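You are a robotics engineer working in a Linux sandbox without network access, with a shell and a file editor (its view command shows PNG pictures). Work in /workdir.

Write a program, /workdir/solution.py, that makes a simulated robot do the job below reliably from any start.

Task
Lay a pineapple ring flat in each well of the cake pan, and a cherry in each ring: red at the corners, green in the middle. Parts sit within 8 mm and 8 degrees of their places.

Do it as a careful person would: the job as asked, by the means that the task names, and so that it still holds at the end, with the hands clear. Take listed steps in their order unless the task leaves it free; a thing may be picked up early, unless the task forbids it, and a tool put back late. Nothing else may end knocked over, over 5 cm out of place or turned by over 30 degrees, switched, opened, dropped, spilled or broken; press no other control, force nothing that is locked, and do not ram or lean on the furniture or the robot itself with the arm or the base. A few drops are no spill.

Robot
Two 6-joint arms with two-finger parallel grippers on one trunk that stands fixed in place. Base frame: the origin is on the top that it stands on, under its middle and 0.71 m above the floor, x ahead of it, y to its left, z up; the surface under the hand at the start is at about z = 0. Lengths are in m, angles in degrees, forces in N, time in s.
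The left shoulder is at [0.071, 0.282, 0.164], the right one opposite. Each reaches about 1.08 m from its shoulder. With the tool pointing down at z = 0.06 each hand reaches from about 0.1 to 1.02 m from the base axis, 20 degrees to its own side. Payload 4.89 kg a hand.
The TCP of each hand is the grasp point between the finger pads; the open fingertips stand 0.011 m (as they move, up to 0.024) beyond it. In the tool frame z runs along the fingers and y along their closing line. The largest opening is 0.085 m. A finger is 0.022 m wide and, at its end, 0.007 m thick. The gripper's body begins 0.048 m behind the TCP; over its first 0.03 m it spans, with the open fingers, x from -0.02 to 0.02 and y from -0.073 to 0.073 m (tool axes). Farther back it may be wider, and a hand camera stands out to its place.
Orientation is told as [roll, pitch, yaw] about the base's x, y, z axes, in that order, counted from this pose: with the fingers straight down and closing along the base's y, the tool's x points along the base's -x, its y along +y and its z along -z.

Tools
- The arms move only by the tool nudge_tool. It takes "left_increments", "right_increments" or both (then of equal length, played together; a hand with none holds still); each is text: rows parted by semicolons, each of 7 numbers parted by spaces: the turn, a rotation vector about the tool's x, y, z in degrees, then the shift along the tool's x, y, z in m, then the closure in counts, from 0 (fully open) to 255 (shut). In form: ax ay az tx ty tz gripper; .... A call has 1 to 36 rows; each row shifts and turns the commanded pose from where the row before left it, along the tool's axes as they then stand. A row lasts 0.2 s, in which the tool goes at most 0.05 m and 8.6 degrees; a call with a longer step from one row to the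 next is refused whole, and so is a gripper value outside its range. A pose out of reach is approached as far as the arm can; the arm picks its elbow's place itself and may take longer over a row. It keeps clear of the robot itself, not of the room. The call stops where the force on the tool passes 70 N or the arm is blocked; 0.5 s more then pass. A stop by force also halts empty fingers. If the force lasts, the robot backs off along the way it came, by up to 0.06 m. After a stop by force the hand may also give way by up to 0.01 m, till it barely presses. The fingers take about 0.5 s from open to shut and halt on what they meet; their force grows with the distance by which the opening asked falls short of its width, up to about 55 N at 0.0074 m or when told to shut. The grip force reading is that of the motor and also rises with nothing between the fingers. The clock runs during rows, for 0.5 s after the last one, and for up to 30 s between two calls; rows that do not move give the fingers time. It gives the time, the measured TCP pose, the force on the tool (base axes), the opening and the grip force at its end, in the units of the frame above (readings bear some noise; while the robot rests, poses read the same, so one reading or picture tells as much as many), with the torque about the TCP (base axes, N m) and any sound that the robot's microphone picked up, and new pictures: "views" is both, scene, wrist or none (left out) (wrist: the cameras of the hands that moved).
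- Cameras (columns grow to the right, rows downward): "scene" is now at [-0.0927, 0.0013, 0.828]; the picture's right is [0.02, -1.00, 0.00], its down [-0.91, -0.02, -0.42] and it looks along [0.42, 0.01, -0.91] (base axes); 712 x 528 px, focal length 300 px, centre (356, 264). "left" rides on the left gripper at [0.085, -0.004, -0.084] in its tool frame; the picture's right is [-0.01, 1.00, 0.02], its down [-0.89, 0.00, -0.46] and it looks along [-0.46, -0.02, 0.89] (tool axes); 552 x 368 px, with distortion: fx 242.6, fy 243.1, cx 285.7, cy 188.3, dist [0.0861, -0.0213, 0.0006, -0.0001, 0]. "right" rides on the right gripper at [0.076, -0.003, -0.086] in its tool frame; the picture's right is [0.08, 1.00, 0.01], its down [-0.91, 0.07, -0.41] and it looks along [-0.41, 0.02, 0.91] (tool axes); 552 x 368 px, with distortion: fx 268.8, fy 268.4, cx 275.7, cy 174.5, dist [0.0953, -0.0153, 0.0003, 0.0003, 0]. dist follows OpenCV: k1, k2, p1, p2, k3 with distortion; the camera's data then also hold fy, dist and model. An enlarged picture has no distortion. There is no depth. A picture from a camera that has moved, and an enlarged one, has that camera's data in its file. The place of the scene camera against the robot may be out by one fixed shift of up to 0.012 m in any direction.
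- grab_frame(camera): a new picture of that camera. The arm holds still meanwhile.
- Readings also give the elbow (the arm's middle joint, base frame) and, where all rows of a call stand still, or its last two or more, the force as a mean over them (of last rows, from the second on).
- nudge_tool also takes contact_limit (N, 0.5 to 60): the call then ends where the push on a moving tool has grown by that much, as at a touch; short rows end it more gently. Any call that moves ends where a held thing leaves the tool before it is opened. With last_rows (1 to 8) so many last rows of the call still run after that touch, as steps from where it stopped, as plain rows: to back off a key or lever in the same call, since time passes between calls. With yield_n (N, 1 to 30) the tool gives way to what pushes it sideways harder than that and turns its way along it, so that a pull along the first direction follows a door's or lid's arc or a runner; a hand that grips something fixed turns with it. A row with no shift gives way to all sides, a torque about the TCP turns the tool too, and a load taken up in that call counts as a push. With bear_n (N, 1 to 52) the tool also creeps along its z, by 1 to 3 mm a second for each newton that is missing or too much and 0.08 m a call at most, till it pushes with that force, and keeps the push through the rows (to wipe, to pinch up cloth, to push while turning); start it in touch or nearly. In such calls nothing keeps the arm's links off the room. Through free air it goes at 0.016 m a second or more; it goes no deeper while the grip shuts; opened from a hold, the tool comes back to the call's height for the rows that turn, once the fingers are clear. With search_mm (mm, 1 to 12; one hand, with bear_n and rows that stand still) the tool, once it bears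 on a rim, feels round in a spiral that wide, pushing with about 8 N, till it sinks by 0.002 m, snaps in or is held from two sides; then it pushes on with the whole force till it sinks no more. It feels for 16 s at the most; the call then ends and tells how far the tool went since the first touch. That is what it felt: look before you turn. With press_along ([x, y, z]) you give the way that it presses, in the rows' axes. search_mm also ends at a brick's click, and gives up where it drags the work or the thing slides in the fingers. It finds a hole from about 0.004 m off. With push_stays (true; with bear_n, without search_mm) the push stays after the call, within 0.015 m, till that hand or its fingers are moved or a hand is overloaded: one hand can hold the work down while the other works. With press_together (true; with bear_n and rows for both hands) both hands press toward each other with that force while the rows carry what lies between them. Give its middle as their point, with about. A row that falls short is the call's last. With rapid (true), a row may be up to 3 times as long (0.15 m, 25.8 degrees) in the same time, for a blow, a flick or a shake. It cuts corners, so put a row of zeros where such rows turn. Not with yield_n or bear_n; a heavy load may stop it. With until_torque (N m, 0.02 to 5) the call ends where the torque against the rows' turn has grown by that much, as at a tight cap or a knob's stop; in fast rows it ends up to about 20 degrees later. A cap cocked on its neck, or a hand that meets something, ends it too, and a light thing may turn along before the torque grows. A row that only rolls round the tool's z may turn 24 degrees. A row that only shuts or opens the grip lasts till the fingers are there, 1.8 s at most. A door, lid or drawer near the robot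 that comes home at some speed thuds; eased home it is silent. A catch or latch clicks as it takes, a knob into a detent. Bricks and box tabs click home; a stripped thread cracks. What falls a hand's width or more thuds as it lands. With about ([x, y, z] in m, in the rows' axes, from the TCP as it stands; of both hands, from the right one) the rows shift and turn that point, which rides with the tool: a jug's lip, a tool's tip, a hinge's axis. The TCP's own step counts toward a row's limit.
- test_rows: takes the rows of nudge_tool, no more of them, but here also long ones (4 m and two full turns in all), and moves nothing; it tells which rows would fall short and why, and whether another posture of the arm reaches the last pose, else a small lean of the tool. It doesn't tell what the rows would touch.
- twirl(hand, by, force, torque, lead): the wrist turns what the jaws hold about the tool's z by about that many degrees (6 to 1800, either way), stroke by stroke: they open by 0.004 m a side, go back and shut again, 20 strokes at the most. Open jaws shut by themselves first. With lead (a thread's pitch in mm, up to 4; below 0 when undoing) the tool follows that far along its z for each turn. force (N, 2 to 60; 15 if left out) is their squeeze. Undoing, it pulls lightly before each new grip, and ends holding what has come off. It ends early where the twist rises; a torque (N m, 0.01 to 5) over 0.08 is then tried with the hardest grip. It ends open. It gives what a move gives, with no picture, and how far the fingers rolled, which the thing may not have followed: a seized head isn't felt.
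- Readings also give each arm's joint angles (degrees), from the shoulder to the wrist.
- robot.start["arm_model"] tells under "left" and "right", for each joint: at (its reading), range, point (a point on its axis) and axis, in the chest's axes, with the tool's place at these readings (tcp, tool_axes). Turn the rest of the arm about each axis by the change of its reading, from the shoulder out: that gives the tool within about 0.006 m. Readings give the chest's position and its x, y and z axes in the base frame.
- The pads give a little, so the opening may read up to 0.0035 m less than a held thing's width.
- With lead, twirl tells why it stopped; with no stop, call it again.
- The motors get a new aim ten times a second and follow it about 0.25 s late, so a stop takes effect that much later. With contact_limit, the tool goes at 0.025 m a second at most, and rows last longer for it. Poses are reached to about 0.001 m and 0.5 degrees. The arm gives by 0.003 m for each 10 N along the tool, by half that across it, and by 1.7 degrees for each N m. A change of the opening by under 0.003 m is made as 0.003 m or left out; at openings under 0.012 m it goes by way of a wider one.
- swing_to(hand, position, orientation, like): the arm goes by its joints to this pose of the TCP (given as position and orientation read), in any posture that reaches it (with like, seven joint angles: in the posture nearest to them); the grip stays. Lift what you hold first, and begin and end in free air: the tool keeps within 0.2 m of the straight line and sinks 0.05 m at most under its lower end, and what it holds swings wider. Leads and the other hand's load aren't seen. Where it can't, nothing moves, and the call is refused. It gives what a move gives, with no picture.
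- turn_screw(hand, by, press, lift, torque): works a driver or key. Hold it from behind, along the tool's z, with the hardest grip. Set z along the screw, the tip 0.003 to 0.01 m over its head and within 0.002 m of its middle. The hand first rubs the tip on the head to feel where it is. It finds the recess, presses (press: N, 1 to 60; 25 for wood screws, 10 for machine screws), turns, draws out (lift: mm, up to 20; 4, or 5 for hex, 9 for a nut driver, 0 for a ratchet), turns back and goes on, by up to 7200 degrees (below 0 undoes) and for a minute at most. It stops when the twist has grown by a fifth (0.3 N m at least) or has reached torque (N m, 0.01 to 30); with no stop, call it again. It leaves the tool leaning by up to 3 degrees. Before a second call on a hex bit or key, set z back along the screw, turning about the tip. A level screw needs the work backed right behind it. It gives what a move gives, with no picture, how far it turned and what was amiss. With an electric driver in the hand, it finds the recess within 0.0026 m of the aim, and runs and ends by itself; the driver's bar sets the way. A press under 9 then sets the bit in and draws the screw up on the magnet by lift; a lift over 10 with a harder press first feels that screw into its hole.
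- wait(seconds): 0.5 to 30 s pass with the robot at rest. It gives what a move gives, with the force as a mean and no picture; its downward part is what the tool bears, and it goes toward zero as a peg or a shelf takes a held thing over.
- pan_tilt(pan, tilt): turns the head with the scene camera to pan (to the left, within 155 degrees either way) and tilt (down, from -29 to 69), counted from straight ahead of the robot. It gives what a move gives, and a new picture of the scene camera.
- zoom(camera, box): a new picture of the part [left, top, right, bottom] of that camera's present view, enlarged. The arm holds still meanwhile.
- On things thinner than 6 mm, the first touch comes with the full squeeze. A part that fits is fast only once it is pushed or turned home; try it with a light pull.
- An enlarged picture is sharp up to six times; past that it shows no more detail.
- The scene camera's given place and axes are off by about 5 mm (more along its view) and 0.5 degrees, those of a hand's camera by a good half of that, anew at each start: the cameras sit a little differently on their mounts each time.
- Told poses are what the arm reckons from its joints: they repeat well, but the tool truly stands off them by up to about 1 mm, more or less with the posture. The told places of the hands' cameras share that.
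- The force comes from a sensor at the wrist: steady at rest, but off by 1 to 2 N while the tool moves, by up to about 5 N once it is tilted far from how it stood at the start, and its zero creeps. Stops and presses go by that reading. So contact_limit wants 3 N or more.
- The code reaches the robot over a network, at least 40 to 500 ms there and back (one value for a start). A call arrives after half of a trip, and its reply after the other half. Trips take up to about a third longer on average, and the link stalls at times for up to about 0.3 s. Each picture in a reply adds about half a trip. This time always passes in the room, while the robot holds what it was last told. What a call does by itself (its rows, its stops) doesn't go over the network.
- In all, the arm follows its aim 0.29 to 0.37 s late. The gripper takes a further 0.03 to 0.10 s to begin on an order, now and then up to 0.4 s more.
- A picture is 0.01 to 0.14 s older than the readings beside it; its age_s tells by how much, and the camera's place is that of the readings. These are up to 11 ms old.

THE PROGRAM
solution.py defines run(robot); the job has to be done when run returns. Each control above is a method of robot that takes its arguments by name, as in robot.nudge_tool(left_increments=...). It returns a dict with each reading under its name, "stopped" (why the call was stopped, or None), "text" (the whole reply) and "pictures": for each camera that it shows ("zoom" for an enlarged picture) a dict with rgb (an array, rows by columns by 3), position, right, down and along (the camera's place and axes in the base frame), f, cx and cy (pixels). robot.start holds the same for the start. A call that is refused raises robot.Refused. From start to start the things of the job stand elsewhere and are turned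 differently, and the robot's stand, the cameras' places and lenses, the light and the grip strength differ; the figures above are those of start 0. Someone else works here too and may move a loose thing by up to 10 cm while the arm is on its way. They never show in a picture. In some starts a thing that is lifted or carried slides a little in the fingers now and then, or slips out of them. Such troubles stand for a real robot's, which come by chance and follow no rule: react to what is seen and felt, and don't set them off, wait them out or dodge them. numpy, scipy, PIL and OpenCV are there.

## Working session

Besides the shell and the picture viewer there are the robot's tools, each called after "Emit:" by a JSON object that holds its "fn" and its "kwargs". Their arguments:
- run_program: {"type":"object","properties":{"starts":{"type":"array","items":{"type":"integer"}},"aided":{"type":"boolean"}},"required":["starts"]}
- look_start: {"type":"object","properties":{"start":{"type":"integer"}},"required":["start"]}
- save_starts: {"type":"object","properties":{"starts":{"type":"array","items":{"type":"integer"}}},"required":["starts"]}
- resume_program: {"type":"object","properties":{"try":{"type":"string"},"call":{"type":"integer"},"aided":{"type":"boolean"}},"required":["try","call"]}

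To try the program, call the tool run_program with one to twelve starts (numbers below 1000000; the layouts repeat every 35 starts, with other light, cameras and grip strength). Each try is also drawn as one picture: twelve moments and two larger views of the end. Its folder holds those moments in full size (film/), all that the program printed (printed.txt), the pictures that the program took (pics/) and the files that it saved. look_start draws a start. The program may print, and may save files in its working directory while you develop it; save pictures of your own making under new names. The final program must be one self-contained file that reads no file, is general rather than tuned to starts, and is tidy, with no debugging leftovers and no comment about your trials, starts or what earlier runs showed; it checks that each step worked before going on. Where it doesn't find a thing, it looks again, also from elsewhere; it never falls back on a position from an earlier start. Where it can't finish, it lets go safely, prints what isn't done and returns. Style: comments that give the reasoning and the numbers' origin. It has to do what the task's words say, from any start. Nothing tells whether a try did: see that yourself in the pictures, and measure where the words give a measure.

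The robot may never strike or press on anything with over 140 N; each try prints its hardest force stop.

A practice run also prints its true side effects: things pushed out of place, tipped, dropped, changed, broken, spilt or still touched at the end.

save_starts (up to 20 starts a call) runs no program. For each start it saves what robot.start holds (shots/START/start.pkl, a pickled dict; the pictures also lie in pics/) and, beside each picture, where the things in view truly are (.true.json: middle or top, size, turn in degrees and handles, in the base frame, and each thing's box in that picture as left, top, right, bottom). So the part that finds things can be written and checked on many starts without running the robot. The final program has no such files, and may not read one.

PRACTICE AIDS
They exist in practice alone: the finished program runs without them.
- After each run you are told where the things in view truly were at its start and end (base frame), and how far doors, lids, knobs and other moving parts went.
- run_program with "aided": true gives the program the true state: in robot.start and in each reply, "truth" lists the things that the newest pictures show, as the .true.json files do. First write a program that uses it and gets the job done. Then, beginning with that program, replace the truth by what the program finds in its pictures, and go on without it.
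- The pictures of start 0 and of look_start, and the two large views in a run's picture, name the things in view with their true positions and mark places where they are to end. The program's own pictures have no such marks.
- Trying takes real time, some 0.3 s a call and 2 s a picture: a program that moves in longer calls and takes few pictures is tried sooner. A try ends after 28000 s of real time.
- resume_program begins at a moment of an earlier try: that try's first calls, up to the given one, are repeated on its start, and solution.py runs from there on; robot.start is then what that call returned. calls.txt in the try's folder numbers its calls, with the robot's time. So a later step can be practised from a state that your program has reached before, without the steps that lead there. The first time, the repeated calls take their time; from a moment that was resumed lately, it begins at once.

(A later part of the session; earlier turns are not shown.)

```bash
cd /workdir/my; cat p2_vision.py
```

```text
# --------------------------------------------------------------------------------------------- seeing

# The kit changes size as a whole, so its widths are told as shares of the distance between two wells
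# (measured in enlarged pictures). They only start the fits; the real sizes are measured.
RIM, FLOOR, RING, CHERRY = 0.4545, 0.36, 0.3, 0.107  # radii
HOLE = 0.405  # of the ring's radius
RING_HEIGHT, CHERRY_HEIGHT = 0.445, 0.65  # of a well's depth
GRID = np.array([(i, j) for i in (-1, 0, 1) for j in (-0.5, 0.5)])
PAN_HALF = np.array([1.73, 1.05])


class View:
    """A picture with the camera's place; for a hand camera, also the hand's pose and what its fingers hide."""

    def __init__(self, picture, arm=None):
        self.picture, self.arm = picture, arm
        self.told_axes = Rotation.from_matrix([picture[k] for k in ("right", "down", "along")]).as_matrix()
        self.image = cv2.GaussianBlur(picture["rgb"].astype(np.float32), (0, 0), 0.7)
        self.focal = np.array([picture["f"], picture.get("fy", picture["f"])])
        self.middle = np.array([picture["cx"], picture["cy"]]) - 0.5
        self.lens = np.array(picture.get("dist", np.zeros(5)), float)
        self.clear = np.zeros(self.image.shape[:2], np.uint8)
        self.clear[3:-3, 3:-3] = 1
        self.correct(arm.mount_error if arm else np.zeros(6))
        if arm:
            self.tcp, self.tool, self.opening = arm.read("position"), arm.measured_axes(), float(arm.read("width"))
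            self.hide_fingers()

    def correct(self, error):
        """Apply the mount's error: a shift and a rotation vector (radians), in the camera's axes."""
        self.position = self.picture["position"] + error[:3] @ self.told_axes
        self.axes = Rotation.from_rotvec(error[3:]).as_matrix() @ self.told_axes

    def hide(self, points):
        corners = np.clip(self.project(points), -2000, 2000).astype(np.int32)
        cv2.fillConvexPoly(self.clear, cv2.convexHull(corners), 0)

    def hide_fingers(self):
        """Cross-sections (half width, inner y, outer y, z) of a finger and its links, 2 mm oversize."""
        gap, tip = self.opening / 2 - 0.0015, tip_reach(self.opening) + 0.002
        pad = [(0.013, gap, gap + 0.012, tip), (0.013, gap, gap + 0.023, tip - 0.04)]
        links = [(0.018, gap, gap + 0.03, tip - 0.036), (0.022, 0.008, 0.082, -0.06)]
        for side, part in itertools.product((-1, 1), (pad, links)):
            corners = [(x, side * y, z) for half, *ys, z in part for x in (-half, half) for y in ys]
            self.hide(self.tcp + np.array(corners) @ self.tool.T)

    def project(self, points):
        seen = (points - self.position) @ self.axes.T
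        depth = np.maximum(seen[..., 2], 1e-3)
        x, y = seen[..., 0] / depth, seen[..., 1] / depth
        k1, k2, p1, p2, _ = self.lens
        x, y = np.clip(x, -4, 4), np.clip(y, -4, 4)
        r2 = np.minimum(x * x + y * y, 3.0)  # the lens model folds back outside the picture
        grow = 1 + k1 * r2 + k2 * r2 * r2
        bent = [x * grow + 2 * p1 * x * y + p2 * (r2 + 2 * x * x), y * grow + p1 * (r2 + 2 * y * y) + 2 * p2 * x * y]
        return np.stack(bent, -1) * self.focal + self.middle

    def on_level(self, pixel, z):
        """The point at height z that a pixel shows, or None if its ray does not lead down."""
        bent = ((pixel - self.middle) / self.focal).reshape(1, 1, 2)
        ray = np.r_[cv2.undistortPoints(bent, np.eye(3), self.lens).ravel(), 1] @ self.axes
        return self.position + ray * (z - self.position[2]) / ray[2] if ray[2] < -0.2 else None

    def colours(self, pixels):
        return cv2.remap(self.image, pixels.astype(np.float32), None, cv2.INTER_LINEAR, borderMode=cv2.BORDER_REPLICATE)

    def shows(self, pixels):
        rows, columns = self.clear.shape
        spot = np.clip(np.rint(pixels), 0, [columns - 1, rows - 1]).astype(int)
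        return self.clear[spot[..., 1], spot[..., 0]] > 0

    def from_above(self, spots, z):
        """The picture redrawn on a level grid, as logarithms so that light and colour cast drop out of edges."""
        pixels = self.project(np.dstack([spots, np.full(spots.shape[:2], z)]))
        return np.log(self.colours(pixels) + 10), self.shows(pixels)


def level_grid(low, high, cell):
    return np.stack(np.meshgrid(*(np.arange(a, b, cell) for a, b in zip(low, high)), indexing="ij"), -1)


def turned(points, yaw):
    c, s = np.cos(np.radians(yaw)), np.sin(np.radians(yaw))
    return np.asarray(points) @ np.array([[c, s], [-s, c]])


def apart(a, b):
    """Distance as seen from above."""
    return np.linalg.norm(np.asarray(a)[..., :2] - np.asarray(b)[..., :2], axis=-1)


def tint(rgb, kind):
    """How strongly a colour is that of a part: about 1 for the part, 0 or less for steel and sugar."""
    r, g, b = np.moveaxis(np.log(rgb + 10), -1, 0)
    if kind == "red":
        return r - g - 0.8 * np.maximum(g - b, 0)
    if kind == "green":
        return 1.5 * np.minimum(g - r, g - b + 0.2)
    return 1.5 * (g - b) - 2.5 * np.maximum(np.abs(r - g - 0.12) - 0.15, 0)


def circle(centre, radius, count=48):
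    """Points, tangents and outward directions of a level circle."""
    angle = np.linspace(0, 2 * np.pi, count, endpoint=False)
    outward = np.c_[np.cos(angle), np.sin(angle), np.zeros(count)]
    return centre + radius * outward, np.cross(UP, outward), outward


def find_edges(view, points, tangents, reach):
    """For each point of an outline, the strongest change of colour within reach pixels across it."""
    pixels = view.project(points)
    along = view.project(points + 1e-4 * tangents) - pixels
    along /= np.linalg.norm(along, axis=1, keepdims=True) + 1e-12
    across = along[:, ::-1] * [1, -1]
    offsets = np.arange(-reach - 1, reach + 1.01, 0.5)
    line = pixels[:, None] + offsets[:, None] * across[:, None]
    profile = sum(view.colours(line + k * along[:, None]) for k in (-1, 0, 1)) / 3
    change = np.linalg.norm(profile[:, 2:] - profile[:, :-2], axis=2)
    best = change[:, 1:-1].argmax(1) + 1
    before, peak, after = (change[np.arange(len(points)), best + k] for k in (-1, 0, 1))
    offset = offsets[best + 1] + 0.25 * np.clip((after - before) / (2 * peak - before - after + 1e-6), -1, 1)
    contrast = peak / (profile.mean((1, 2)) + 20)
    # Grain alone gives a contrast of about 0.03; a slope that still rises at the window's end is no edge.
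    weight = np.clip((contrast - 0.03) / 0.09, 0, 1) * (peak >= np.maximum(before, after))
    return pixels + offset[:, None] * across, across, weight


def fit_outline(outline, guess, spread, reaches=(5, 3, 2)):
    """Fit a model to the edges in the pictures.

    outline(values) lists (view, points, tangents, visible); spread says how far each value may stray from
    its guess (0 holds it). Returns the values and the share of the visible outline that lies on an edge.
    """
    guess, spread = np.array(guess, float), np.array(spread, float)
    free = np.diag(spread)[spread > 0]
    strayed, support = np.zeros(len(free)), 0.0
    for reach in reaches:
        parts = outline(guess + strayed @ free)
        visible = np.concatenate([part[3] for part in parts])
        if visible.sum() < 10:
            return guess, 0.0
        found = [find_edges(view, points, tangents, reach) for view, points, tangents, _ in parts]
        edge, across, weight = (np.concatenate(column)[visible] for column in zip(*found))

        def misses(s):
            pixels = np.concatenate([view.project(points) for view, points, *_ in outline(guess + s @ free)])
            return ((pixels[visible] - edge) * across).sum(1)

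        def residuals(s):
            # Cauchy weighting, so that shadows, glints and neighbours do not pull the fit.
            miss = misses(s) / (reach / 4)
            return np.r_[weight * np.sign(miss) * np.sqrt(np.log1p(miss ** 2)), s]

        strayed = least_squares(residuals, strayed, method="lm", max_nfev=12 * (len(free) + 1), ftol=1e-4).x
        support = np.mean((np.abs(misses(strayed)) < 1.0) & (weight > 0.1))
    return guess + strayed @ free, support


def circle_evidence(view, spots, z, radii):
    """For each radius: how well the edges round each spot follow a circle (up to 1), and the share in view."""
    cell = spots[1, 0, 0] - spots[0, 0, 0]
    image, shown = view.from_above(spots, z)
    dx, dy = np.gradient(cv2.GaussianBlur(image, (0, 0), 0.8), axis=(0, 1))
    energy = (dx * dx + dy * dy).sum(2)
    scale = shown / (energy + 3 * np.median(energy[shown]) + 1e-6) if shown.any() else 0 * energy
    # Doubling the edge's angle makes light-on-dark and dark-on-light count alike.
    cos2, sin2 = (dx * dx - dy * dy).sum(2) * scale, 2 * (dx * dy).sum(2) * scale
    for radius in radii:
        size = int(radius / cell) + 3
        x, y = np.mgrid[-size:size + 1, -size:size + 1]
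        band = np.exp(-(np.hypot(x, y) - radius / cell) ** 2)
        angle = 2 * np.arctan2(y, x)
        sums = [cv2.filter2D(a.astype(np.float32), -1, b * band / band.sum(), borderType=cv2.BORDER_CONSTANT)
                for a, b in ((cos2, np.cos(angle)), (sin2, np.sin(angle)), (shown, 1))]
        yield sums[0] + sums[1], sums[2]


def peaks(score, least, width):
    """Indices of the local maxima above least, the best first."""
    found = np.argwhere((score > least) & (score == cv2.dilate(score, np.ones((width, width), np.uint8))))
    return found[np.argsort(-score[tuple(found.T)])]


class Pan:
    """The pan's middle, the height of its top, its turn, the distance between wells and a rim's radius."""

    def __init__(self, values):
        self.values = np.array(values, float)
        self.centre, (self.top, self.yaw, self.pitch, self.rim) = self.values[:3], self.values[2:]
        self.wells = self.centre + np.c_[turned(GRID * self.pitch, self.yaw), np.zeros(6)]

    def outline(self, view):
        points, tangents, _ = circle(self.wells[:, None], self.rim)
        points = points.reshape(-1, 3)
        return view, points, np.tile(tangents, (6, 1)), view.shows(view.project(points))

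    def fitted(self, views, spread, reaches=(5, 3, 2)):
        values, support = fit_outline(lambda v: [Pan(v).outline(view) for view in views], self.values, spread, reaches)
        return Pan(values), support

    def well_at(self, point):
        distance = apart(self.wells, point)
        return int(distance.argmin()) if distance.min() < self.rim else None

    def outside(self, points):
        """How far points lie beyond the pan's edge; below 0 over the pan."""
        local = turned(np.asarray(points)[..., :2] - self.centre[:2], -self.yaw)
        return (np.abs(local) - PAN_HALF * self.pitch).max(-1)

    def gap(self, points):
        """About how far points are from the pan's metal. A well narrows by 0.3 mm for each mm of depth."""
        depth = self.top - points[..., 2]
        in_well = self.rim - 0.3 * depth - apart(points[..., None, :], self.wells).min(-1)
        return np.max([-depth, self.outside(points), in_well], 0)

    def hides(self, view, points):
        """Whether the line of sight to each point passes through the pan's top sheet."""
        share = (self.top - points[:, 2:]) / (view.position[2] - points[:, 2:])
        through = points + share * (view.position - points)
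        open_well = apart(through[:, None], self.wells).min(1) < self.rim - 0.002
        return (share[:, 0] > 0.005) & (self.outside(through) < 0.002) & ~open_well


def search_pan(views, low, high, top, pitches):
    """The best grid of two by three rims in this area of the table, or None."""
    cell = 0.0025
    spots = level_grid(low, high, cell)
    yaws = np.arange(0, 180, 2.0)
    best, best_score = None, 0.0
    evidence = [circle_evidence(view, spots, top, RIM * np.array(pitches)) for view in views]
    for pitch, *found in zip(pitches, *evidence):
        # A rim that should be in view and is not counts against a grid; one out of view counts nothing.
        score = sum(cv2.dilate(rims, np.ones((2, 2))) - 0.25 * shown for rims, shown in found)
        score /= np.maximum(sum(shown for _, shown in found), 1)
        nodes = np.array([turned(GRID * pitch / cell, yaw) for yaw in yaws])
        for well, place in itertools.product(peaks(score, 0.1, 9)[:6], range(6)):
            middles = well - nodes[:, place]
            cells = np.moveaxis(middles[:, None] + nodes, -1, 0)
            totals = ndimage.map_coordinates(score, cells, order=1).sum(1)
            if totals.max() > best_score:
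                k, best_score = totals.argmax(), totals.max()
                best = Pan([*(spots[0, 0] + middles[k] * cell), top, yaws[k], pitch, RIM * pitch])
    return best


def finger_outline(view):
    """Edges of the pads, whose places in the hand are known: the tip, the far side and the rounded near corner."""
    share = np.linspace(0, 1, 8)[:, None]
    tip, points, tangents = tip_reach(view.opening), [], []
    for side in (-1, 1):
        y = side * view.opening / 2
        edges = [((0.005, y, tip), (-0.005, y, tip)),
                 ((-PAD_HALF, y, tip - 0.008), (-PAD_HALF, y, tip - 0.03)),
                 ((0.0101, y + side * 0.001, tip - 0.0018), (0.0101, y + side * 0.006, tip - 0.0018))]
        for start, end in np.array(edges):
            points.append(start + share * (end - start))
            tangents.append(np.tile(np.sign(end - start), (len(share), 1)))
    points, tangents = np.concatenate(points), np.concatenate(tangents)
    return view, view.tcp + points @ view.tool.T, tangents @ view.tool.T, np.ones(len(points), bool)


def calibrate(views, pan):
    """Find how a hand camera really sits, from pictures of the pan taken with the hand turned.

    The pan must come out at one place in all of them. That leaves only the camera's height on the hand
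    open, which the pads' edges give. Returns the mount's error, the pan, and how well both fit.
    """
    def outline(values, fingers):
        for view in views:
            view.correct(values[:6])
        return [finger_outline(view) if fingers else Pan(values[6:]).outline(view) for view in views]

    spread = [0.005] * 6 + [0.01, 0.01, 0.02, 3, 0.005, 0.003]
    values, support = fit_outline(lambda v: outline(v, False), np.r_[np.zeros(6), pan.values], spread, (12, 8, 5, 3, 2))
    lift = np.zeros(12)
    lift[:3], lift[8] = views[0].told_axes @ UP, 1
    fits = [fit_outline(lambda z: outline(values + z * lift, True), [z], [0.01]) for z in np.arange(-0.012, 0.013, 0.004)]
    height, finger_support = max(fits, key=lambda fit: fit[1])
    values = values + height * lift
    return values[:6], Pan(values[6:]), min(support, finger_support)


class Part:
    """A ring or a cherry: its middle, radius and height, and its tilt as a rotation vector (radians)."""

    def __init__(self, kind, values, support=0.0):
        self.kind, self.values, self.support = kind, np.r_[values, 0.0, 0.0][:7], support
        self.place, (self.radius, self.height) = self.values[:3], self.values[3:5]
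        self.axes = cv2.Rodrigues(np.r_[self.values[5:], 0])[0]
        self.tilt = np.degrees(np.hypot(*self.values[5:]))
        self.is_ring = kind == "ring"
        self.foot, self.top = self.place[2] - self.height / 2, self.place[2] + self.height / 2

    def moved_to(self, place):
        return Part(self.kind, [*place, self.radius, self.height], self.support)

    def ring_edges(self, eye):
        for radius, sign in ((self.radius, 1), (self.radius * HOLE, -1)):
            top, tangents, outward = circle(UP * self.height / 2, radius, 48 if sign > 0 else 24)
            bottom = top - self.height * UP
            sight = eye - top
            # The angle under which the wall shows. Under 0.03 rad (8 pixels) its two edges get mixed up.
            wall = sign * self.height * (sight * outward).sum(1) / (sight * sight).sum(1)
            yield top, tangents, (wall < 0.003) | (wall > 0.03)
            through = bottom + (eye - bottom) * self.height / (eye[2] + self.height / 2)
            yield bottom, tangents, (wall > 0.03) & (sign * (apart(through, UP) - radius) > 0)

    def cherry_edges(self, eye):
        # A cherry is nearly a ball, a little flattened: its outline is that of a ball in stretched space.
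        size = np.array([self.radius, self.radius, self.height / 2])
        eye = eye / size
        facing = Rotation.from_euler("ZY", [np.arctan2(eye[1], eye[0]), np.arctan2(apart(eye, UP), eye[2])])
        _, tangents, outward = circle(np.zeros(3), 1, 32)
        points = eye / (eye @ eye) + np.sqrt(max(1 - 1 / (eye @ eye), 0)) * facing.apply(outward)
        yield points * size, facing.apply(tangents), np.ones(32, bool)

    def outline(self, view, pan=None):
        eye = (view.position - self.place) @ self.axes
        edges = self.ring_edges(eye) if self.is_ring else self.cherry_edges(eye)
        points, tangents, visible = (np.concatenate(column) for column in zip(*edges))
        points, tangents = self.place + points @ self.axes.T, tangents @ self.axes.T
        visible = visible & view.shows(view.project(points))
        return view, points, tangents, visible & ~pan.hides(view, points) if pan else visible

    def fitted(self, views, pan=None, z=0.0, radius=0.0, tilt=0.0, reaches=(5, 3, 2)):
        """Fit to the pictures; z, radius and tilt say how far those may stray."""
        spread = [0.005, 0.005, z, radius, 0] + [np.radians(tilt) * self.is_ring] * 2
        values, support = fit_outline(lambda v: [Part(self.kind, v).outline(view, pan) for view in views],
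                                      self.values, spread, reaches)
        return Part(self.kind, values, support)

    def coloured_share(self, view):
        """How much of the part's face has its colour in this picture."""
        middle = UP * self.height / 2 * self.is_ring
        points = np.concatenate([circle(middle, self.radius * share, 16)[0] for share in (0.55, 0.7)])
        pixels = view.project(self.place + points @ self.axes.T)
        shown = view.shows(pixels)
        return (shown & (tint(view.colours(pixels[None])[0], self.kind) > 0.15)).sum() / max(shown.sum(), 8)


def disc_mean(image, shown, inner, outer):
    """Mean of what is in view between two radii (in cells) round each spot, and the share in view."""
    size = int(outer) + 1
    distance = np.hypot(*np.mgrid[-size:size + 1, -size:size + 1])
    band = ((distance >= inner) & (distance <= outer)).astype(np.float32)
    total, share = (cv2.filter2D(a.astype(np.float32), -1, band / band.sum(), borderType=cv2.BORDER_CONSTANT)
                    for a in (image * shown, shown))
    return total / np.maximum(share, 0.3), share


def search_parts(view, like, low, high, pan=None):
    """All parts of the kind, size and level of like that one picture shows in this area."""
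    cell = 0.0015
    spots = level_grid(low, high, cell)
    z, radius = like.top if like.is_ring else like.place[2], like.radius / cell
    image, shown = view.from_above(spots, z)
    colour = np.clip(tint(np.exp(image) - 10, like.kind), 0, 0.7) / 0.7
    if like.is_ring:
        # Some tables are as yellow as a ring, so shape leads and colour only has to agree.
        sizes = like.radius * np.array([0.95, 1, 1.05])
        outer, inner = (circle_evidence(view, spots, z, sizes * share) for share in (1, HOLE))
        score = np.max([np.minimum(a[0], b[0]) + 0.5 * np.maximum(a[0], b[0]) for a, b in zip(outer, inner)], 0)
        score *= np.clip(disc_mean(colour, shown, 0.55 * radius, 0.85 * radius)[0] * 3, 0, 1)
        least = 0.45
    else:
        score = disc_mean(colour, shown, 0, radius)[0] - disc_mean(colour, shown, 1.5 * radius, 2.1 * radius)[0]
        least = 0.35
    parts = []
    for index in peaks(score, least, 2 * int(radius) + 1)[:16]:
        part = like.moved_to([*spots[tuple(index)], like.place[2]]).fitted([view], pan, radius=0.001)
        alone = all(apart(part.place, other.place) > like.radius for other in parts)
        if alone and part.support > 0.45 and abs(part.radius / like.radius - 1) < 0.2:
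            parts.append(part)
    return parts


def gather_parts(views, like, low, high, pan):
    """The parts that two or more pictures agree on, lying anywhere from the table up to the pan's top."""
    sightings = [(view, part) for view in views for part in search_parts(view, like, low, high, pan)]
    heights = like.place[2] + np.arange(-0.01, 0.042, 0.002)[:, None]
    parts = []
    while len(sightings) > 1:
        rays = np.array([view.position + (part.place - view.position) * (heights - view.position[2])
                         / (part.place[2] - view.position[2]) for view, part in sightings])
        misses = apart(rays[:, None], rays[None])
        votes = np.exp(-(misses / 0.004) ** 2).sum(1)
        best, level = np.unravel_index(votes.argmax(), votes.shape)
        agree = misses[best, :, level] < 0.006
        witnesses = [view for (view, _), agrees in zip(sightings, agree) if agrees]
        sightings = [sighting for sighting, agrees in zip(sightings, agree) if not agrees]
        if len(witnesses) < 2:
            break
        part = like.moved_to(rays[best, level]).fitted(witnesses, pan, z=0.005, radius=0.0003)
        alone = all(np.linalg.norm(part.place - other.place) > 0.7 * like.height for _, other in parts)
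        if alone and part.support > 0.55 and abs(part.radius / like.radius - 1) < 0.15:
            parts.append((len(witnesses) * part.support, part))
    return [part for _, part in sorted(parts, key=lambda pair: -pair[0])]


def table_edges(views, z):
    """The table's right, back and left edge, each as an outward direction and a distance from the origin.

    They are the straight lines, square to each other, along which the colour changes for the longest way.
    """
    cell = 0.004
    spots = level_grid((-0.15, -0.95), (1.0, 0.95), cell)
    change, seen = np.zeros((3, *spots.shape[:2])), np.zeros(spots.shape[:2])
    for view in views:
        image, shown = view.from_above(spots, z)
        # Mostly hue, since shadows and grain change the brightness.
        image = cv2.GaussianBlur(image - 0.75 * image.mean(2, keepdims=True), (0, 0), 1.5)
        dx, dy = np.gradient(image, axis=(0, 1))
        tensor = np.array([(dx * dx).sum(2), (dx * dy).sum(2), (dy * dy).sum(2)])
        change += shown * tensor / (tensor[0] + tensor[2] + 0.015 ** 2)
        seen += shown

    def best_line(heading, distances, lengths):
        normal, along = turned([[1, 0], [0, 1]], heading)
        line = distances[:, None, None] * normal + lengths[:, None] * along
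        cells = np.moveaxis((line - spots[0, 0]) / cell, -1, 0)
        c, s = np.cos(np.radians(2 * heading)), np.sin(np.radians(2 * heading))
        total, count = (ndimage.map_coordinates(a, cells, order=1).sum(1)
                        for a in (c * (change[0] - change[2]) + 2 * s * change[1], seen))
        score = total / (count + len(lengths))
        return score.max(), normal, distances[score.argmax()]

    # The arms stand on the table, 0.42 m to each side.
    sideways, ahead, depth = np.arange(0.43, 0.85, 0.003), np.arange(0.55, 0.95, 0.003), np.arange(-0.05, 0.65, cell)
    options = [[best_line(yaw - 90, sideways, depth), best_line(yaw, ahead, np.arange(-0.55, 0.55, cell)),
                best_line(yaw + 90, sideways, -depth)] for yaw in np.arange(-25, 25.1, 0.5)]
    return [line[1:] for line in max(options, key=lambda lines: sum(line[0] for line in lines))]


def tall_points(views):
    """Points on things that stand over 5 cm high, by matching pictures of one camera level by level."""
    levels = np.r_[np.arange(-0.015, 0.14, 0.005), np.arange(0.14, 0.30, 0.003)]
    found = []

    def mean(image):
        return cv2.blur(image, (7, 7))

    for view in views:
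        pixels = np.stack(np.meshgrid(*(np.arange(0, n, 2.0) for n in view.clear.shape[::-1])), -1)
        flat = cv2.undistortPoints(((pixels - view.middle) / view.focal).reshape(-1, 1, 2), np.eye(3), view.lens)
        rays = (np.c_[flat[:, 0], np.ones(len(flat))] @ view.axes).reshape(*pixels.shape[:2], 3).astype(np.float32)
        rays /= np.minimum(rays[..., 2:], -0.2)
        own = np.log(view.colours(pixels).sum(2) + 30)
        own_spread = mean(own * own) - mean(own) ** 2
        likeness = np.zeros((len(levels), *own.shape), np.float32)
        witnesses = np.zeros_like(likeness)
        for (k, z), other in itertools.product(enumerate(levels), views):
            if other is not view:
                there = other.project(view.position + rays * (z - view.position[2]))
                shown = mean(other.shows(there).astype(np.float32)) > 0.99
                its = np.log(other.colours(there).sum(2) + 30)
                together = mean(own * its) - mean(own) * mean(its)
                likeness[k] += shown * 2 * together / (own_spread + mean(its * its) - mean(its) ** 2 + 0.03 ** 2)
                witnesses[k] += shown
        likeness /= np.maximum(witnesses, 1.3)
        height = levels[likeness.argmax(0)]
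        low = levels < 0.05
        sure = (likeness.max(0) > 0.72) & (likeness.max(0) > likeness[low].max(0) + 0.2) & (witnesses[low].min(0) > 0)
        sure &= mean(view.shows(pixels).astype(np.float32)) > 0.99
        found.append((view.position + rays * (height[..., None] - view.position[2]))[sure])
    return found
```

```bash
cd /workdir/my; cat p3_plan.py
```

```text
# ------------------------------------------------------------------------------------------- planning

# Balls that cover a hand, as (x, y, z, radius) in the tool's axes: fingers, knuckles, camera, then
# the gripper's body up to the wrist.
HAND_BALLS = np.array([(0, -0.035, -0.015, 0.018), (0, 0.035, -0.015, 0.018), (0, -0.05, -0.06, 0.024),
                       (0, 0.05, -0.06, 0.024), (0.082, 0, -0.095, 0.03), (0, 0, -0.1, 0.042),
                       (0, 0, -0.15, 0.042), (0, 0, -0.2, 0.042), (0, 0, -0.27, 0.05)])
RADII = np.r_[HAND_BALLS[:, 3], 0.05, 0.045, 0.06, 0.06]  # with both ends of the wrist's and the elbow's barrel
PARKED = (0.46, 0.22, 0.55, 0, 0)  # the idle hand waits above the working one's wrist


def mirrored(pose, arm):
    """A pose of the left hand, as it applies to this arm."""
    return np.multiply(pose, [1, arm.side, 1, arm.side, 1])


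def shortfall(clearance, wanted):
    """A cost: 0 with the wanted clearance, 1 at a touch, and more beyond."""
    return np.maximum(1 - clearance / wanted, 0) ** 2


def from_segment(points, start, end):
    """For each pose, the distances of its points from its segment."""
    points, line = points - start[:, None], (end - start)[:, None]
    share = np.clip((points * line).sum(2) / (line * line).sum(2), 0, 1)
    return np.linalg.norm(points - share[..., None] * line, axis=2)


def posture(arm, poses):
    """For each pose: the middles of the balls that cover the arm, its heading, its shoulder and its stretch."""
    axes = frames(poses)
    hand = poses[:, None, :3] + HAND_BALLS[:, :3] @ axes.transpose(0, 2, 1)
    centre = poses[:, :3] - HAND * axes[..., 2] - arm.base
    swing = np.arcsin(SIDE_OFFSET / np.maximum(apart(centre, UP), SIDE_OFFSET))
    heading = np.arctan2(centre[:, 1], centre[:, 0]) + arm.side * swing
    ahead = np.c_[np.cos(heading), np.sin(heading), 0 * heading]
    inward = arm.side * np.cross(ahead, UP)
    link = arm.side * np.cross(inward, axes[..., 2])
    wrist = centre - WRIST_LINK * link / np.linalg.norm(link, axis=1, keepdims=True)
    reach = (wrist * ahead).sum(1)
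    stretch = np.hypot(reach, wrist[:, 2])
    bend = (UPPER_ARM ** 2 + stretch ** 2 - FOREARM ** 2) / (2 * UPPER_ARM * stretch)
    rise = (np.arctan2(wrist[:, 2], reach) + np.arccos(np.clip(bend, -1, 1)))[:, None]
    elbow = UPPER_ARM * (np.cos(rise) * ahead + np.sin(rise) * UP)
    joints = np.stack([wrist, wrist - 0.147 * inward, elbow + 0.027 * inward, elbow + 0.147 * inward], 1)
    return np.concatenate([hand, arm.base + joints], 1), np.degrees(heading), arm.base + 0.138 * inward, stretch


def pad_point(part, lean):
    """Where the part's middle lies in the hand: just above the fingertips, as both kinds have round sides.

    A leaning pad takes it nearer to its low corner, so that this corner stays off the tray.
    """
    aside = -0.006 * np.minimum(np.asarray(lean) / 20, 1)
    return np.stack([aside, 0 * aside, 0 * aside + tip_reach(2 * part.radius) - 0.0025], -1)


def pose_for(place, in_hand, attitude):
    """The pose with this yaw and lean that brings a point of the hand to a place."""
    attitude = np.asarray(attitude, float)
    pose = np.concatenate([np.zeros((*attitude.shape[:-1], 3)), attitude], -1)
    pose[..., :3] = place - (frames(pose) @ in_hand[..., None])[..., 0]
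    return pose


class Room:
    """What the arms have to keep off: the walls round the table, the things on it, and the robot itself."""

    CELL, LOW, HIGH = 0.01, (-0.3, -1.0), (1.2, 1.0)

    def __init__(self, arms, edges, tall):
        self.arms, self.edges = arms, edges
        self.spots = level_grid(self.LOW, self.HIGH, self.CELL)
        # Tops are seldom matched, so what shows above 5 cm is taken as a jar of 13 cm, and what shows
        # above a jar as high as the leaflet, 30 cm. Two pictures must agree, as single ones have specks.
        self.taken = {}
        for seen_above, height in ((0.05, 0.13), (0.145, 0.3)):
            marks = [self.marked(points[points[:, 2] >= seen_above]) for points in tall]
            witnesses = sum(ndimage.maximum_filter(mark, 3).astype(int) for mark in marks)
            self.taken[height] = np.any(marks, 0) & (witnesses >= 2)
        self.to_things, self.to_work = {}, None

    def marked(self, points):
        edges = [np.r_[line, line[-1] + self.CELL] - self.CELL / 2 for line in (self.spots[:, 0, 0], self.spots[0, :, 1])]
        return np.histogram2d(points[:, 0], points[:, 1], edges)[0] >= 2

    def note_work(self, pan, parts):
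        """Nothing tall stands on the pan or among the parts; nearer than 0.2 m only the robot itself was seen."""
        work = pan.outside(self.spots) < 0.015
        for part in parts:
            work |= apart(self.spots, part.place) < part.radius + 0.03
        self.to_work = ndimage.distance_transform_edt(~work) * self.CELL
        for height, taken in self.taken.items():
            taken = taken & ~work & (self.spots[..., 0] > 0.2)
            taken[-1, -1] = True
            self.to_things[height] = (ndimage.distance_transform_edt(~taken) - 0.5) * self.CELL

    def cost(self, arm, poses):
        """How crowded the arm is in each pose: under about 1 it has room, from about 10 on it touches."""
        balls, heading, shoulder, stretch = posture(arm, poses)
        other = self.arms[arm is self.arms[0]]
        other_balls, _, other_shoulder, _ = posture(other, mirrored(PARKED, other)[None])
        hand, size, z = balls[:, :len(HAND_BALLS)], HAND_BALLS[:, 3], balls[..., 2]

        # The robot keeps its hands this far from its upper arms, their feet and the head's post, and it
        # cannot fold an arm tighter than this (measured with test_rows, which has the last word).
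        own = [from_segment(hand, shoulder, balls[:, -1]) - 0.097,
               from_segment(hand, other_shoulder, other_balls[:, -1]) - 0.097, apart(hand, UP) - 0.03]
        own += [from_segment(hand, foot[None] * [1, 1, 0], foot[None]) - 0.085 for foot in (arm.base, other.base)]
        cost = 10 * shortfall((np.array(own) - size).min((0, 2)), 0.015)
        folded = np.min([stretch - 0.155, 0.8 - stretch, apart(hand[:, -1], arm.base) - 0.19], 0)
        cost += 10 * shortfall(folded, 0.015)
        cost += 10 * shortfall(170 - np.abs(poses[:, 3] - heading), 20)
        between = np.linalg.norm(balls[:, :, None] - other_balls, axis=3) - RADII[:, None] - RADII
        cost += 10 * shortfall(between.min((1, 2)), 0.06)

        # Walls stand right at the table's right and back edge; at its left there is only a counter.
        for (normal, distance), height in zip(self.edges, (np.inf, np.inf, 0.25)):
            clearance = np.maximum(distance - balls[..., :2] @ normal, z - height) - RADII
            cost += 10 * shortfall(clearance.min(1), 0.04)

        cells = np.moveaxis((balls[..., :2] - self.LOW) / self.CELL, -1, 0)
        unknown = ndimage.map_coordinates(self.to_work, cells, order=1, mode="nearest")
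        for height, to_things in self.to_things.items():
            aside = ndimage.map_coordinates(to_things, cells, order=1, mode="nearest")
            cost += 10 * shortfall((np.hypot(aside, np.maximum(z - height, 0)) - RADII).min(1), 0.04)
            # Glass may have been missed, so the hand's low parts had better stay over the work.
            cost += 5 * (unknown * (z - RADII < height)).max(1) * (1 if height < 0.2 else 0.3)
        return cost

    def ways(self, arm, start, goal):
        """Ways from one pose to another, the freest, lowest and shortest first, each with its cost."""
        ways = []
        detours = ((0, 0), (0.07, 0), (0.14, 0), (-0.07, 0), (0, 0.07), (0, -0.07))
        for level, detour, turn in itertools.product((0, 0.18, 0.35), detours, (0.5, 0, 1)):
            up, over = (raised(pose, max(level - pose[2], 0)) for pose in (start, goal))
            middle = np.r_[(up[:3] + over[:3]) / 2 + (*detour, 0), up[3:] + turn * (over[3:] - up[3:])]
            ways.append([start, up, middle, over, goal])
        ways = np.array(ways)
        legs = np.diff(ways, axis=1)
        samples = ways[:, :-1, None] + legs[:, :, None] * np.linspace(0, 1, 8)[1:, None]
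        crowding = self.cost(arm, samples.reshape(-1, 5)).reshape(len(ways), -1)
        length = np.maximum(np.linalg.norm(legs[..., :3], axis=2), np.linalg.norm(legs[..., 3:], axis=2) / 1000).sum(1)
        cost = crowding.max(1) + crowding.mean(1) + 4 * length
        return [(ways[k, 1:], crowding[k].max()) for k in np.argsort(cost, kind="stable")]

    def free_way(self, arm, start, goal, before=(), after=()):
        """The best way that the robot confirms, when it comes between the given poses; or None."""
        ways = self.ways(arm, start, goal)
        bearable = [way for way, crowding in ways if crowding < max(6, ways[0][1] + 1)]
        # Neighbours in the ranking fail alike, so the trials are spread over it.
        for rank in (0, 1, 3, 7, 15, 30):
            if rank < len(bearable) and arm.can_follow([*before, *bearable[rank], *after]):
                return bearable[rank]
        return None


def finger_room(poses, opening, others, pan):
    """For each pose, the gap between the fingertips and the nearest other part or the pan."""
    tip = tip_reach(opening)
    # A finger is about 4 mm thicker 15 mm above its tip.
    corners = np.array([(x, side * (opening / 2 + y), tip - up) for x in (-PAD_HALF, 0, PAD_HALF) for side in (-1, 1)
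                        for y, up in ((0, 0), (PAD_THICK, 0), (PAD_THICK + 0.004, 0.015))])
    points = poses[:, None, :3] + corners @ frames(poses).transpose(0, 2, 1)
    gaps = [np.maximum(apart(points, part.place) - part.radius, points[..., 2] - part.top) for part in others]
    return np.min(gaps + [pan.gap(points)], axis=(0, 2))
```

```bash
cd /workdir/my; cat p4_job.py
```

```text
# -------------------------------------------------------------------------------------------- the job

KINDS = ("ring", "red", "green")  # in the leaflet's order
NAMES = {"ring": "pineapple ring", "red": "red cherry", "green": "green cherry"}
WELLS_FOR = {"ring": range(6), "red": (0, 1, 4, 5), "green": (2, 3)}
TABLE_AREA = (-0.1, -0.72), (0.8, 0.72)
# Poses of the left hand; the right one mirrors them. They are above everything on the table, well inside
# its edges, and between them the hand cameras see all of it at least twice.
LOOKOUTS = [(0.47, 0.26, 0.35, 0, 0), (0.47, 0.16, 0.35, 0, 0), (0.4, 0.21, 0.35, 0, 0),
            (0.32, 0.16, 0.38, 0, 35), (0.32, 0.26, 0.38, 0, 35)]
# A part travels this far over its tray and over the pan's top: clear of both, with no long way to fall.
HOVER, ABOVE_PAN = 0.06, 0.037
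CLEARANCE = 0.01  # the fingers come down this much wider apart than the part
GRIP, GRIP_PER_M = 5.5, 6000  # soft food dents from 7 N on; the grip grows by about 6 N for each mm of squeeze


def near(place, reach):
    return place[:2] - reach, place[:2] + reach


class Job:
    def __init__(self, robot):
        self.robot = robot
        self.arms = [Arm(robot, "left"), Arm(robot, "right")]
        self.room = self.pan = None
        self.depth = 0.0295  # of a well; measured once the parts are found
        self.parts = []
        self.squeeze = {True: 0.002, False: 0.0012}  # for a ring and for a cherry; tuned by the grip's reading
        self.surveys = 0

    # ---- what is where

    def sample(self, kind):
        """A part of this kit lying on a tray or on a well's floor, which are equally high."""
        radius, height = (RING, RING_HEIGHT) if kind == "ring" else (CHERRY, CHERRY_HEIGHT)
        height *= self.depth
        return Part(kind, [0, 0, self.pan.top - self.depth + height / 2, radius * self.pan.pitch, height])

    def seat_of(self, part):
        """The well in which this part lies as the task asks, with a margin for the cameras; or None."""
        well = self.pan.well_at(part.place)
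        if well not in WELLS_FOR[part.kind] or apart(part.place, self.pan.wells[well]) > 0.007:
            return None
        return well if part.tilt < 6 and part.foot < self.pan.top - self.depth + 0.006 else None

    def open_wells(self, kind):
        filled = [self.seat_of(part) for part in self.parts if part.kind == kind]
        return [well for well in WELLS_FOR[kind] if well not in filled]

    def view(self, arm):
        return View(arm.reply["pictures"][arm.name], arm)

    def look_over_table(self):
        """Pictures of the whole table; each survey takes them from slightly different places."""
        shift = np.r_[0.025 * turned([1, 0], 110 * self.surveys) * (self.surveys > 0), 0, 0, 0]
        self.surveys += 1
        views = []
        for pose in LOOKOUTS:
            ways = [[raised(arm.pose, max(0.35 - arm.pose[2], 0)), mirrored(pose + shift, arm)] for arm in self.arms]
            move_together(self.arms, ways, "wrist")
            views += [self.view(arm) for arm in self.arms]
        move_together(self.arms, [[mirrored(PARKED, arm)] for arm in self.arms])
        return views

    def set_up(self):
        views = self.look_over_table()
        # The pan is about 3 cm high, and its wells lie 8 to 12 cm apart.
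        pan = search_pan(views[::2], (0.02, -0.42), (0.65, 0.42), 0.028, np.arange(0.078, 0.117, 0.003))
        if pan:
            pan, support = pan.fitted(views[::2], [0.01, 0.01, 0.02, 3, 0.005, 0.003])
        if not pan or support < 0.35:
            raise Trouble("the pan was not found")
        self.room = Room(self.arms, table_edges(views, 0), tall_points(views[::2]) + tall_points(views[1::2]))
        self.room.note_work(pan, [])
        pans = [self.calibrate_camera(arm, pan) for arm in self.arms[::-1]]
        self.pan = Pan(np.mean([pan.values for pan in pans], 0))
        for view in views:
            view.correct(view.arm.mount_error)
        self.take_stock(views)

    def calibrate_camera(self, arm, pan):
        views = []
        for z, yaw in ((0.17, -130), (0.17, -40), (0.17, 50), (0.1, 0)):
            spots = pan.centre[:2] + level_grid((-0.08, -0.08), (0.081, 0.081), 0.02).reshape(-1, 2)
            poses = np.c_[spots, np.tile([z, yaw * arm.side, 0], (len(spots), 1))]
            self.go(arm, poses[np.argmin(self.room.cost(arm, poses) + 10 * apart(spots, pan.centre))], look=True)
            views.append(self.view(arm))
        error, pan, support = calibrate(views, pan)
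        if support < 0.45:
            raise Trouble(f"the {arm.name} camera's pictures of the pan do not agree")
        arm.mount_error = error
        return pan

    def take_stock(self, views):
        self.parts = [part for kind in KINDS
                      for part in gather_parts(views, self.sample(kind), *TABLE_AREA, self.pan)[:len(WELLS_FOR[kind])]]
        if self.parts:
            self.depth = float(np.clip(self.pan.top - np.median([part.foot for part in self.parts]), 0.024, 0.036))
        self.room.note_work(self.pan, self.parts)

    def follow_pan(self, view):
        """Bring the pan's place up to date, with what lies in it. Returns how far a well has moved."""
        spread = [0.005, 0.005, 0, 2, 0, 0]
        pan, support = self.pan.fitted([view], spread, (8, 4, 2))
        if support < 0.5:
            pan = search_pan([view], *near(self.pan.centre, 0.3), self.pan.top, [self.pan.pitch])
            if pan:
                yaw = self.pan.yaw + (pan.yaw - self.pan.yaw + 90) % 180 - 90
                pan, support = Pan([*pan.centre, yaw, *self.pan.values[4:]]).fitted([view], spread, (8, 4, 2))
        if support < 0.5:
            raise Trouble("the pan is not where it was")
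        for k, part in enumerate(self.parts):
            if self.pan.outside(part.place) < 0:
                carried = pan.centre[:2] + turned((part.place - self.pan.centre)[:2], pan.yaw - self.pan.yaw)
                self.parts[k] = Part(part.kind, [*carried, *part.values[2:]], part.support)
        moved, self.pan = apart(pan.wells, self.pan.wells).max(), pan
        return moved

    def find_again(self, part, view):
        """The part as this picture shows it, if it still lies about where it did."""
        found = search_parts(view, part, *near(part.place, 2.2 * part.radius + 0.015), self.pan)
        found = [other for other in found if apart(other.place, part.place) < 0.012]
        guess = part.moved_to(found[0].place) if found else part
        seen = guess.fitted([view], self.pan, radius=0.0005)
        if seen.support < 0.45 or seen.coloured_share(view) < 0.6:
            raise Trouble(f"a {NAMES[part.kind]} is not where it was")
        return seen

    # ---- moving

    def go(self, arm, goal, **options):
        """Take a free way to a pose, after the other arm has made room."""
        other = self.arms[arm is self.arms[0]]
        if goal[2] < PARKED[2]:
            self.park(other)
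        way = self.room.free_way(arm, arm.pose, goal)
        if way is None:
            raise Trouble(f"the {arm.name} arm has no free way")
        arm.follow(way, **options)

    def park(self, arm):
        if np.linalg.norm(arm.pose[:3] - mirrored(PARKED, arm)[:3]) > 0.01:
            self.go(arm, mirrored(PARKED, arm))

    def plan(self, part, well):
        """Choose the arm, its attitude for taking the part and its yaw for laying it down.

        The lean stays the same throughout, so that the part stays level. It is needed close to an arm's foot.
        """
        yaws, leans = np.arange(-180, 181, 15.0), np.arange(0, 41, 10.0)
        attitudes = np.array([(yaw, lean) for lean in leans for yaw in yaws])
        in_hand = pad_point(part, attitudes[:, 1])
        takes, lays = (pose_for(place, in_hand, attitudes) for place in (part.place, self.pan.wells[well]))
        others = [other for other in self.parts if other is not part]
        fingers = 5 * shortfall(finger_room(takes, 2 * part.radius + CLEARANCE, others, self.pan), 0.006)
        options = []
        for arm in self.arms:
            take, lay = (np.maximum(self.room.cost(arm, poses), self.room.cost(arm, raised(poses, up)))
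                         for poses, up in ((takes, HOVER), (lays, ABOVE_PAN)))
            take = take + fingers + (attitudes[:, 1] / 20) ** 2 + np.abs(attitudes[:, 0] - arm.pose[3]) / 1000
            turn = np.abs(yaws[:, None] - yaws) / 500
            total = take.reshape(len(leans), -1, 1) + lay.reshape(len(leans), 1, -1) + turn
            for k, costs in enumerate(total.reshape(len(attitudes), -1) + 3 * (arm.side * part.place[1] < 0)):
                options.append((costs.min(), arm, takes[k], [(yaws[j], attitudes[k, 1]) for j in np.argsort(costs)[[0, 2]]]))
        options.sort(key=lambda option: option[0])
        for cost, arm, take, attitudes in options[:4] + options[4:40:3]:
            if cost > 30:
                break
            self.park(self.arms[arm is self.arms[0]])
            hover = raised(take, HOVER)
            approach = self.room.free_way(arm, arm.pose, hover, after=[take])
            for attitude in attitudes if approach is not None else ():
                lay = pose_for(self.pan.wells[well], pad_point(part, attitude[1]), attitude)
                carry = self.room.free_way(arm, hover, raised(lay, ABOVE_PAN), approach, [raised(lay, -0.015)])
                if carry is not None:
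                    return arm, approach, attitude
        raise Trouble(f"a {NAMES[part.kind]} is out of reach")

    # ---- handling

    def grip(self, arm, part):
        """Close just enough to hold the part; the jaws take no step under 3 mm, so they reopen between tries."""
        squeeze = self.squeeze[part.is_ring]
        for _ in range(4):
            arm.follow([], opening=2 * part.radius - squeeze)
            force = float(arm.read("grasp_force"))
            squeeze += (GRIP - force) / GRIP_PER_M * (0.5 if arm.holds else 1.2)
            if force > 3:
                self.squeeze[part.is_ring] = squeeze
                return
            arm.follow([], opening=arm.opening + 0.005)
        raise Trouble(f"the fingers found no {NAMES[part.kind]}")

    def take(self, arm, approach, part):
        """Pick the part up. Returns it, and its place in the hand."""
        attitude, sample = approach[-1][3:], self.sample(part.kind)
        arm.follow(approach, opening=2 * sample.radius + CLEARANCE, look=True)
        views = [self.view(arm)]
        seen = self.find_again(sample.moved_to(part.place), views[0])
        in_hand = pad_point(sample, attitude[1])
        # A last look with the fingertips 5 mm over it; the two pictures together also give its height.
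        arm.follow([raised(pose_for(seen.place, in_hand, attitude), seen.height / 2 + 0.01)], stride=0.015, look=True)
        views.append(self.view(arm))
        seen = self.find_again(seen, views[1]).fitted(views, self.pan, z=0.002, radius=0.0005)
        pose = pose_for(seen.place, in_hand, attitude)
        arm.follow([np.r_[pose[:2], arm.pose[2:]], pose], stride=0.003, contact_limit=4)
        self.grip(arm, sample)
        self.parts.remove(part)
        in_hand = (seen.place - arm.read("position")) @ arm.measured_axes() * [1, 0, 1]
        arm.follow([raised(pose, HOVER)], stride=0.015)
        if not arm.holds:
            raise Trouble(f"a {NAMES[part.kind]} slipped out")
        return seen, in_hand

    def look_with_load(self, arm, part, in_hand):
        """See where the part now sits in the fingers and where the pan is. Returns that place and the pan's move."""
        view = self.view(arm)
        if not arm.holds:
            raise Trouble(f"a {NAMES[part.kind]} slipped out")
        held = part.moved_to(view.tcp + view.tool @ in_hand).fitted([view], z=0.002, tilt=5, reaches=(12, 6, 3, 2))
        view.hide(np.concatenate([circle(held.place + UP * z, held.radius + 0.002)[0] for z in (-0.01, 0.01)]))
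        self.held = held
        if held.support > 0.4:
            in_hand = (held.place - view.tcp) @ view.tool * [1, 0, 1]
        return in_hand, self.follow_pan(view)

    def lay(self, arm, part, in_hand, well, attitude):
        """Lower the part into a well as far as the fingers fit, let go, and see how it lies."""
        for _ in range(4):
            self.go(arm, raised(pose_for(self.pan.wells[well], in_hand, attitude), ABOVE_PAN), stride=0.03, look=True)
            in_hand, moved = self.look_with_load(arm, part, in_hand)
            if moved < 0.01:
                arm.follow([raised(pose_for(self.pan.wells[well], in_hand, attitude), 0.015)], stride=0.012, look=True)
                in_hand, moved = self.look_with_load(arm, part, in_hand)
                if moved < 0.005:
                    break
                arm.follow([raised(arm.pose, ABOVE_PAN)], stride=0.015)
        else:
            raise Trouble("the pan does not stay put")
        level = pose_for(self.pan.wells[well], in_hand, attitude)
        tips = level[2] + (frames(level) @ [-PAD_HALF, 0, tip_reach(arm.opening)])[2]
        # Beside a ring the fingers fit only 6 mm into the well; with a cherry they stop just over the ring.
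        lowest = self.pan.top - 0.006 if part.is_ring else self.sample("ring").top + 0.002
        if arm.move([np.r_[level[:2], arm.pose[2:]], raised(level, lowest - tips)], stride=0.003, contact_limit=3):
            arm.follow([raised(arm.pose, 0.003)], stride=0.003)
        arm.follow([], opening=float(arm.read("width")) + 0.004)
        arm.follow([raised(arm.pose, 0.015)], stride=0.008)
        arm.follow([raised(level, ABOVE_PAN + 0.02)], stride=0.02, opening=0.07, look=True)
        view = self.view(arm)
        self.follow_pan(view)
        laid = self.find_again(part.moved_to([*self.pan.wells[well, :2], self.sample(part.kind).place[2]]), view)
        self.parts.append(laid.fitted([view], self.pan, z=0.002, tilt=5))

    def next_task(self):
        """The next part and its well, or None. Far wells come first, so no load passes over finished ones."""
        for kind in KINDS:
            wells = self.open_wells(kind)
            loose = [part for part in self.parts if part.kind == kind and self.seat_of(part) is None]
            if wells and not loose:
                raise Trouble(f"a {NAMES[kind]} was not found")
            if wells:
                part = min(loose, key=lambda part: apart(part.place, self.pan.centre))
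                return part, max(wells, key=lambda well: apart(self.pan.wells[well], np.mean([p.place for p in loose], 0)))
        return None

    def work(self):
        while task := self.next_task():
            part, well = task
            arm, approach, attitude = self.plan(part, well)
            self.lay(arm, *self.take(arm, approach, part), well, attitude)

    def withdraw(self):
        for arm in self.arms:
            if arm.pose[2] < 0.09:
                arm.move([raised(arm.pose, 0.09 - arm.pose[2])], stride=0.015)
        for arm in self.arms if self.room else ():
            self.park(arm)
            arm.move([], opening=WIDEST)


def run(robot):
    job = Job(robot)
    for _ in range(4):
        try:
            if job.pan:
                views = job.look_over_table()
                job.follow_pan(views[4])
                job.take_stock(views)
            else:
                job.set_up()
            job.work()
            job.withdraw()
            return
        except Trouble as trouble:
            print("Looking again:", trouble)
            job.withdraw()
```

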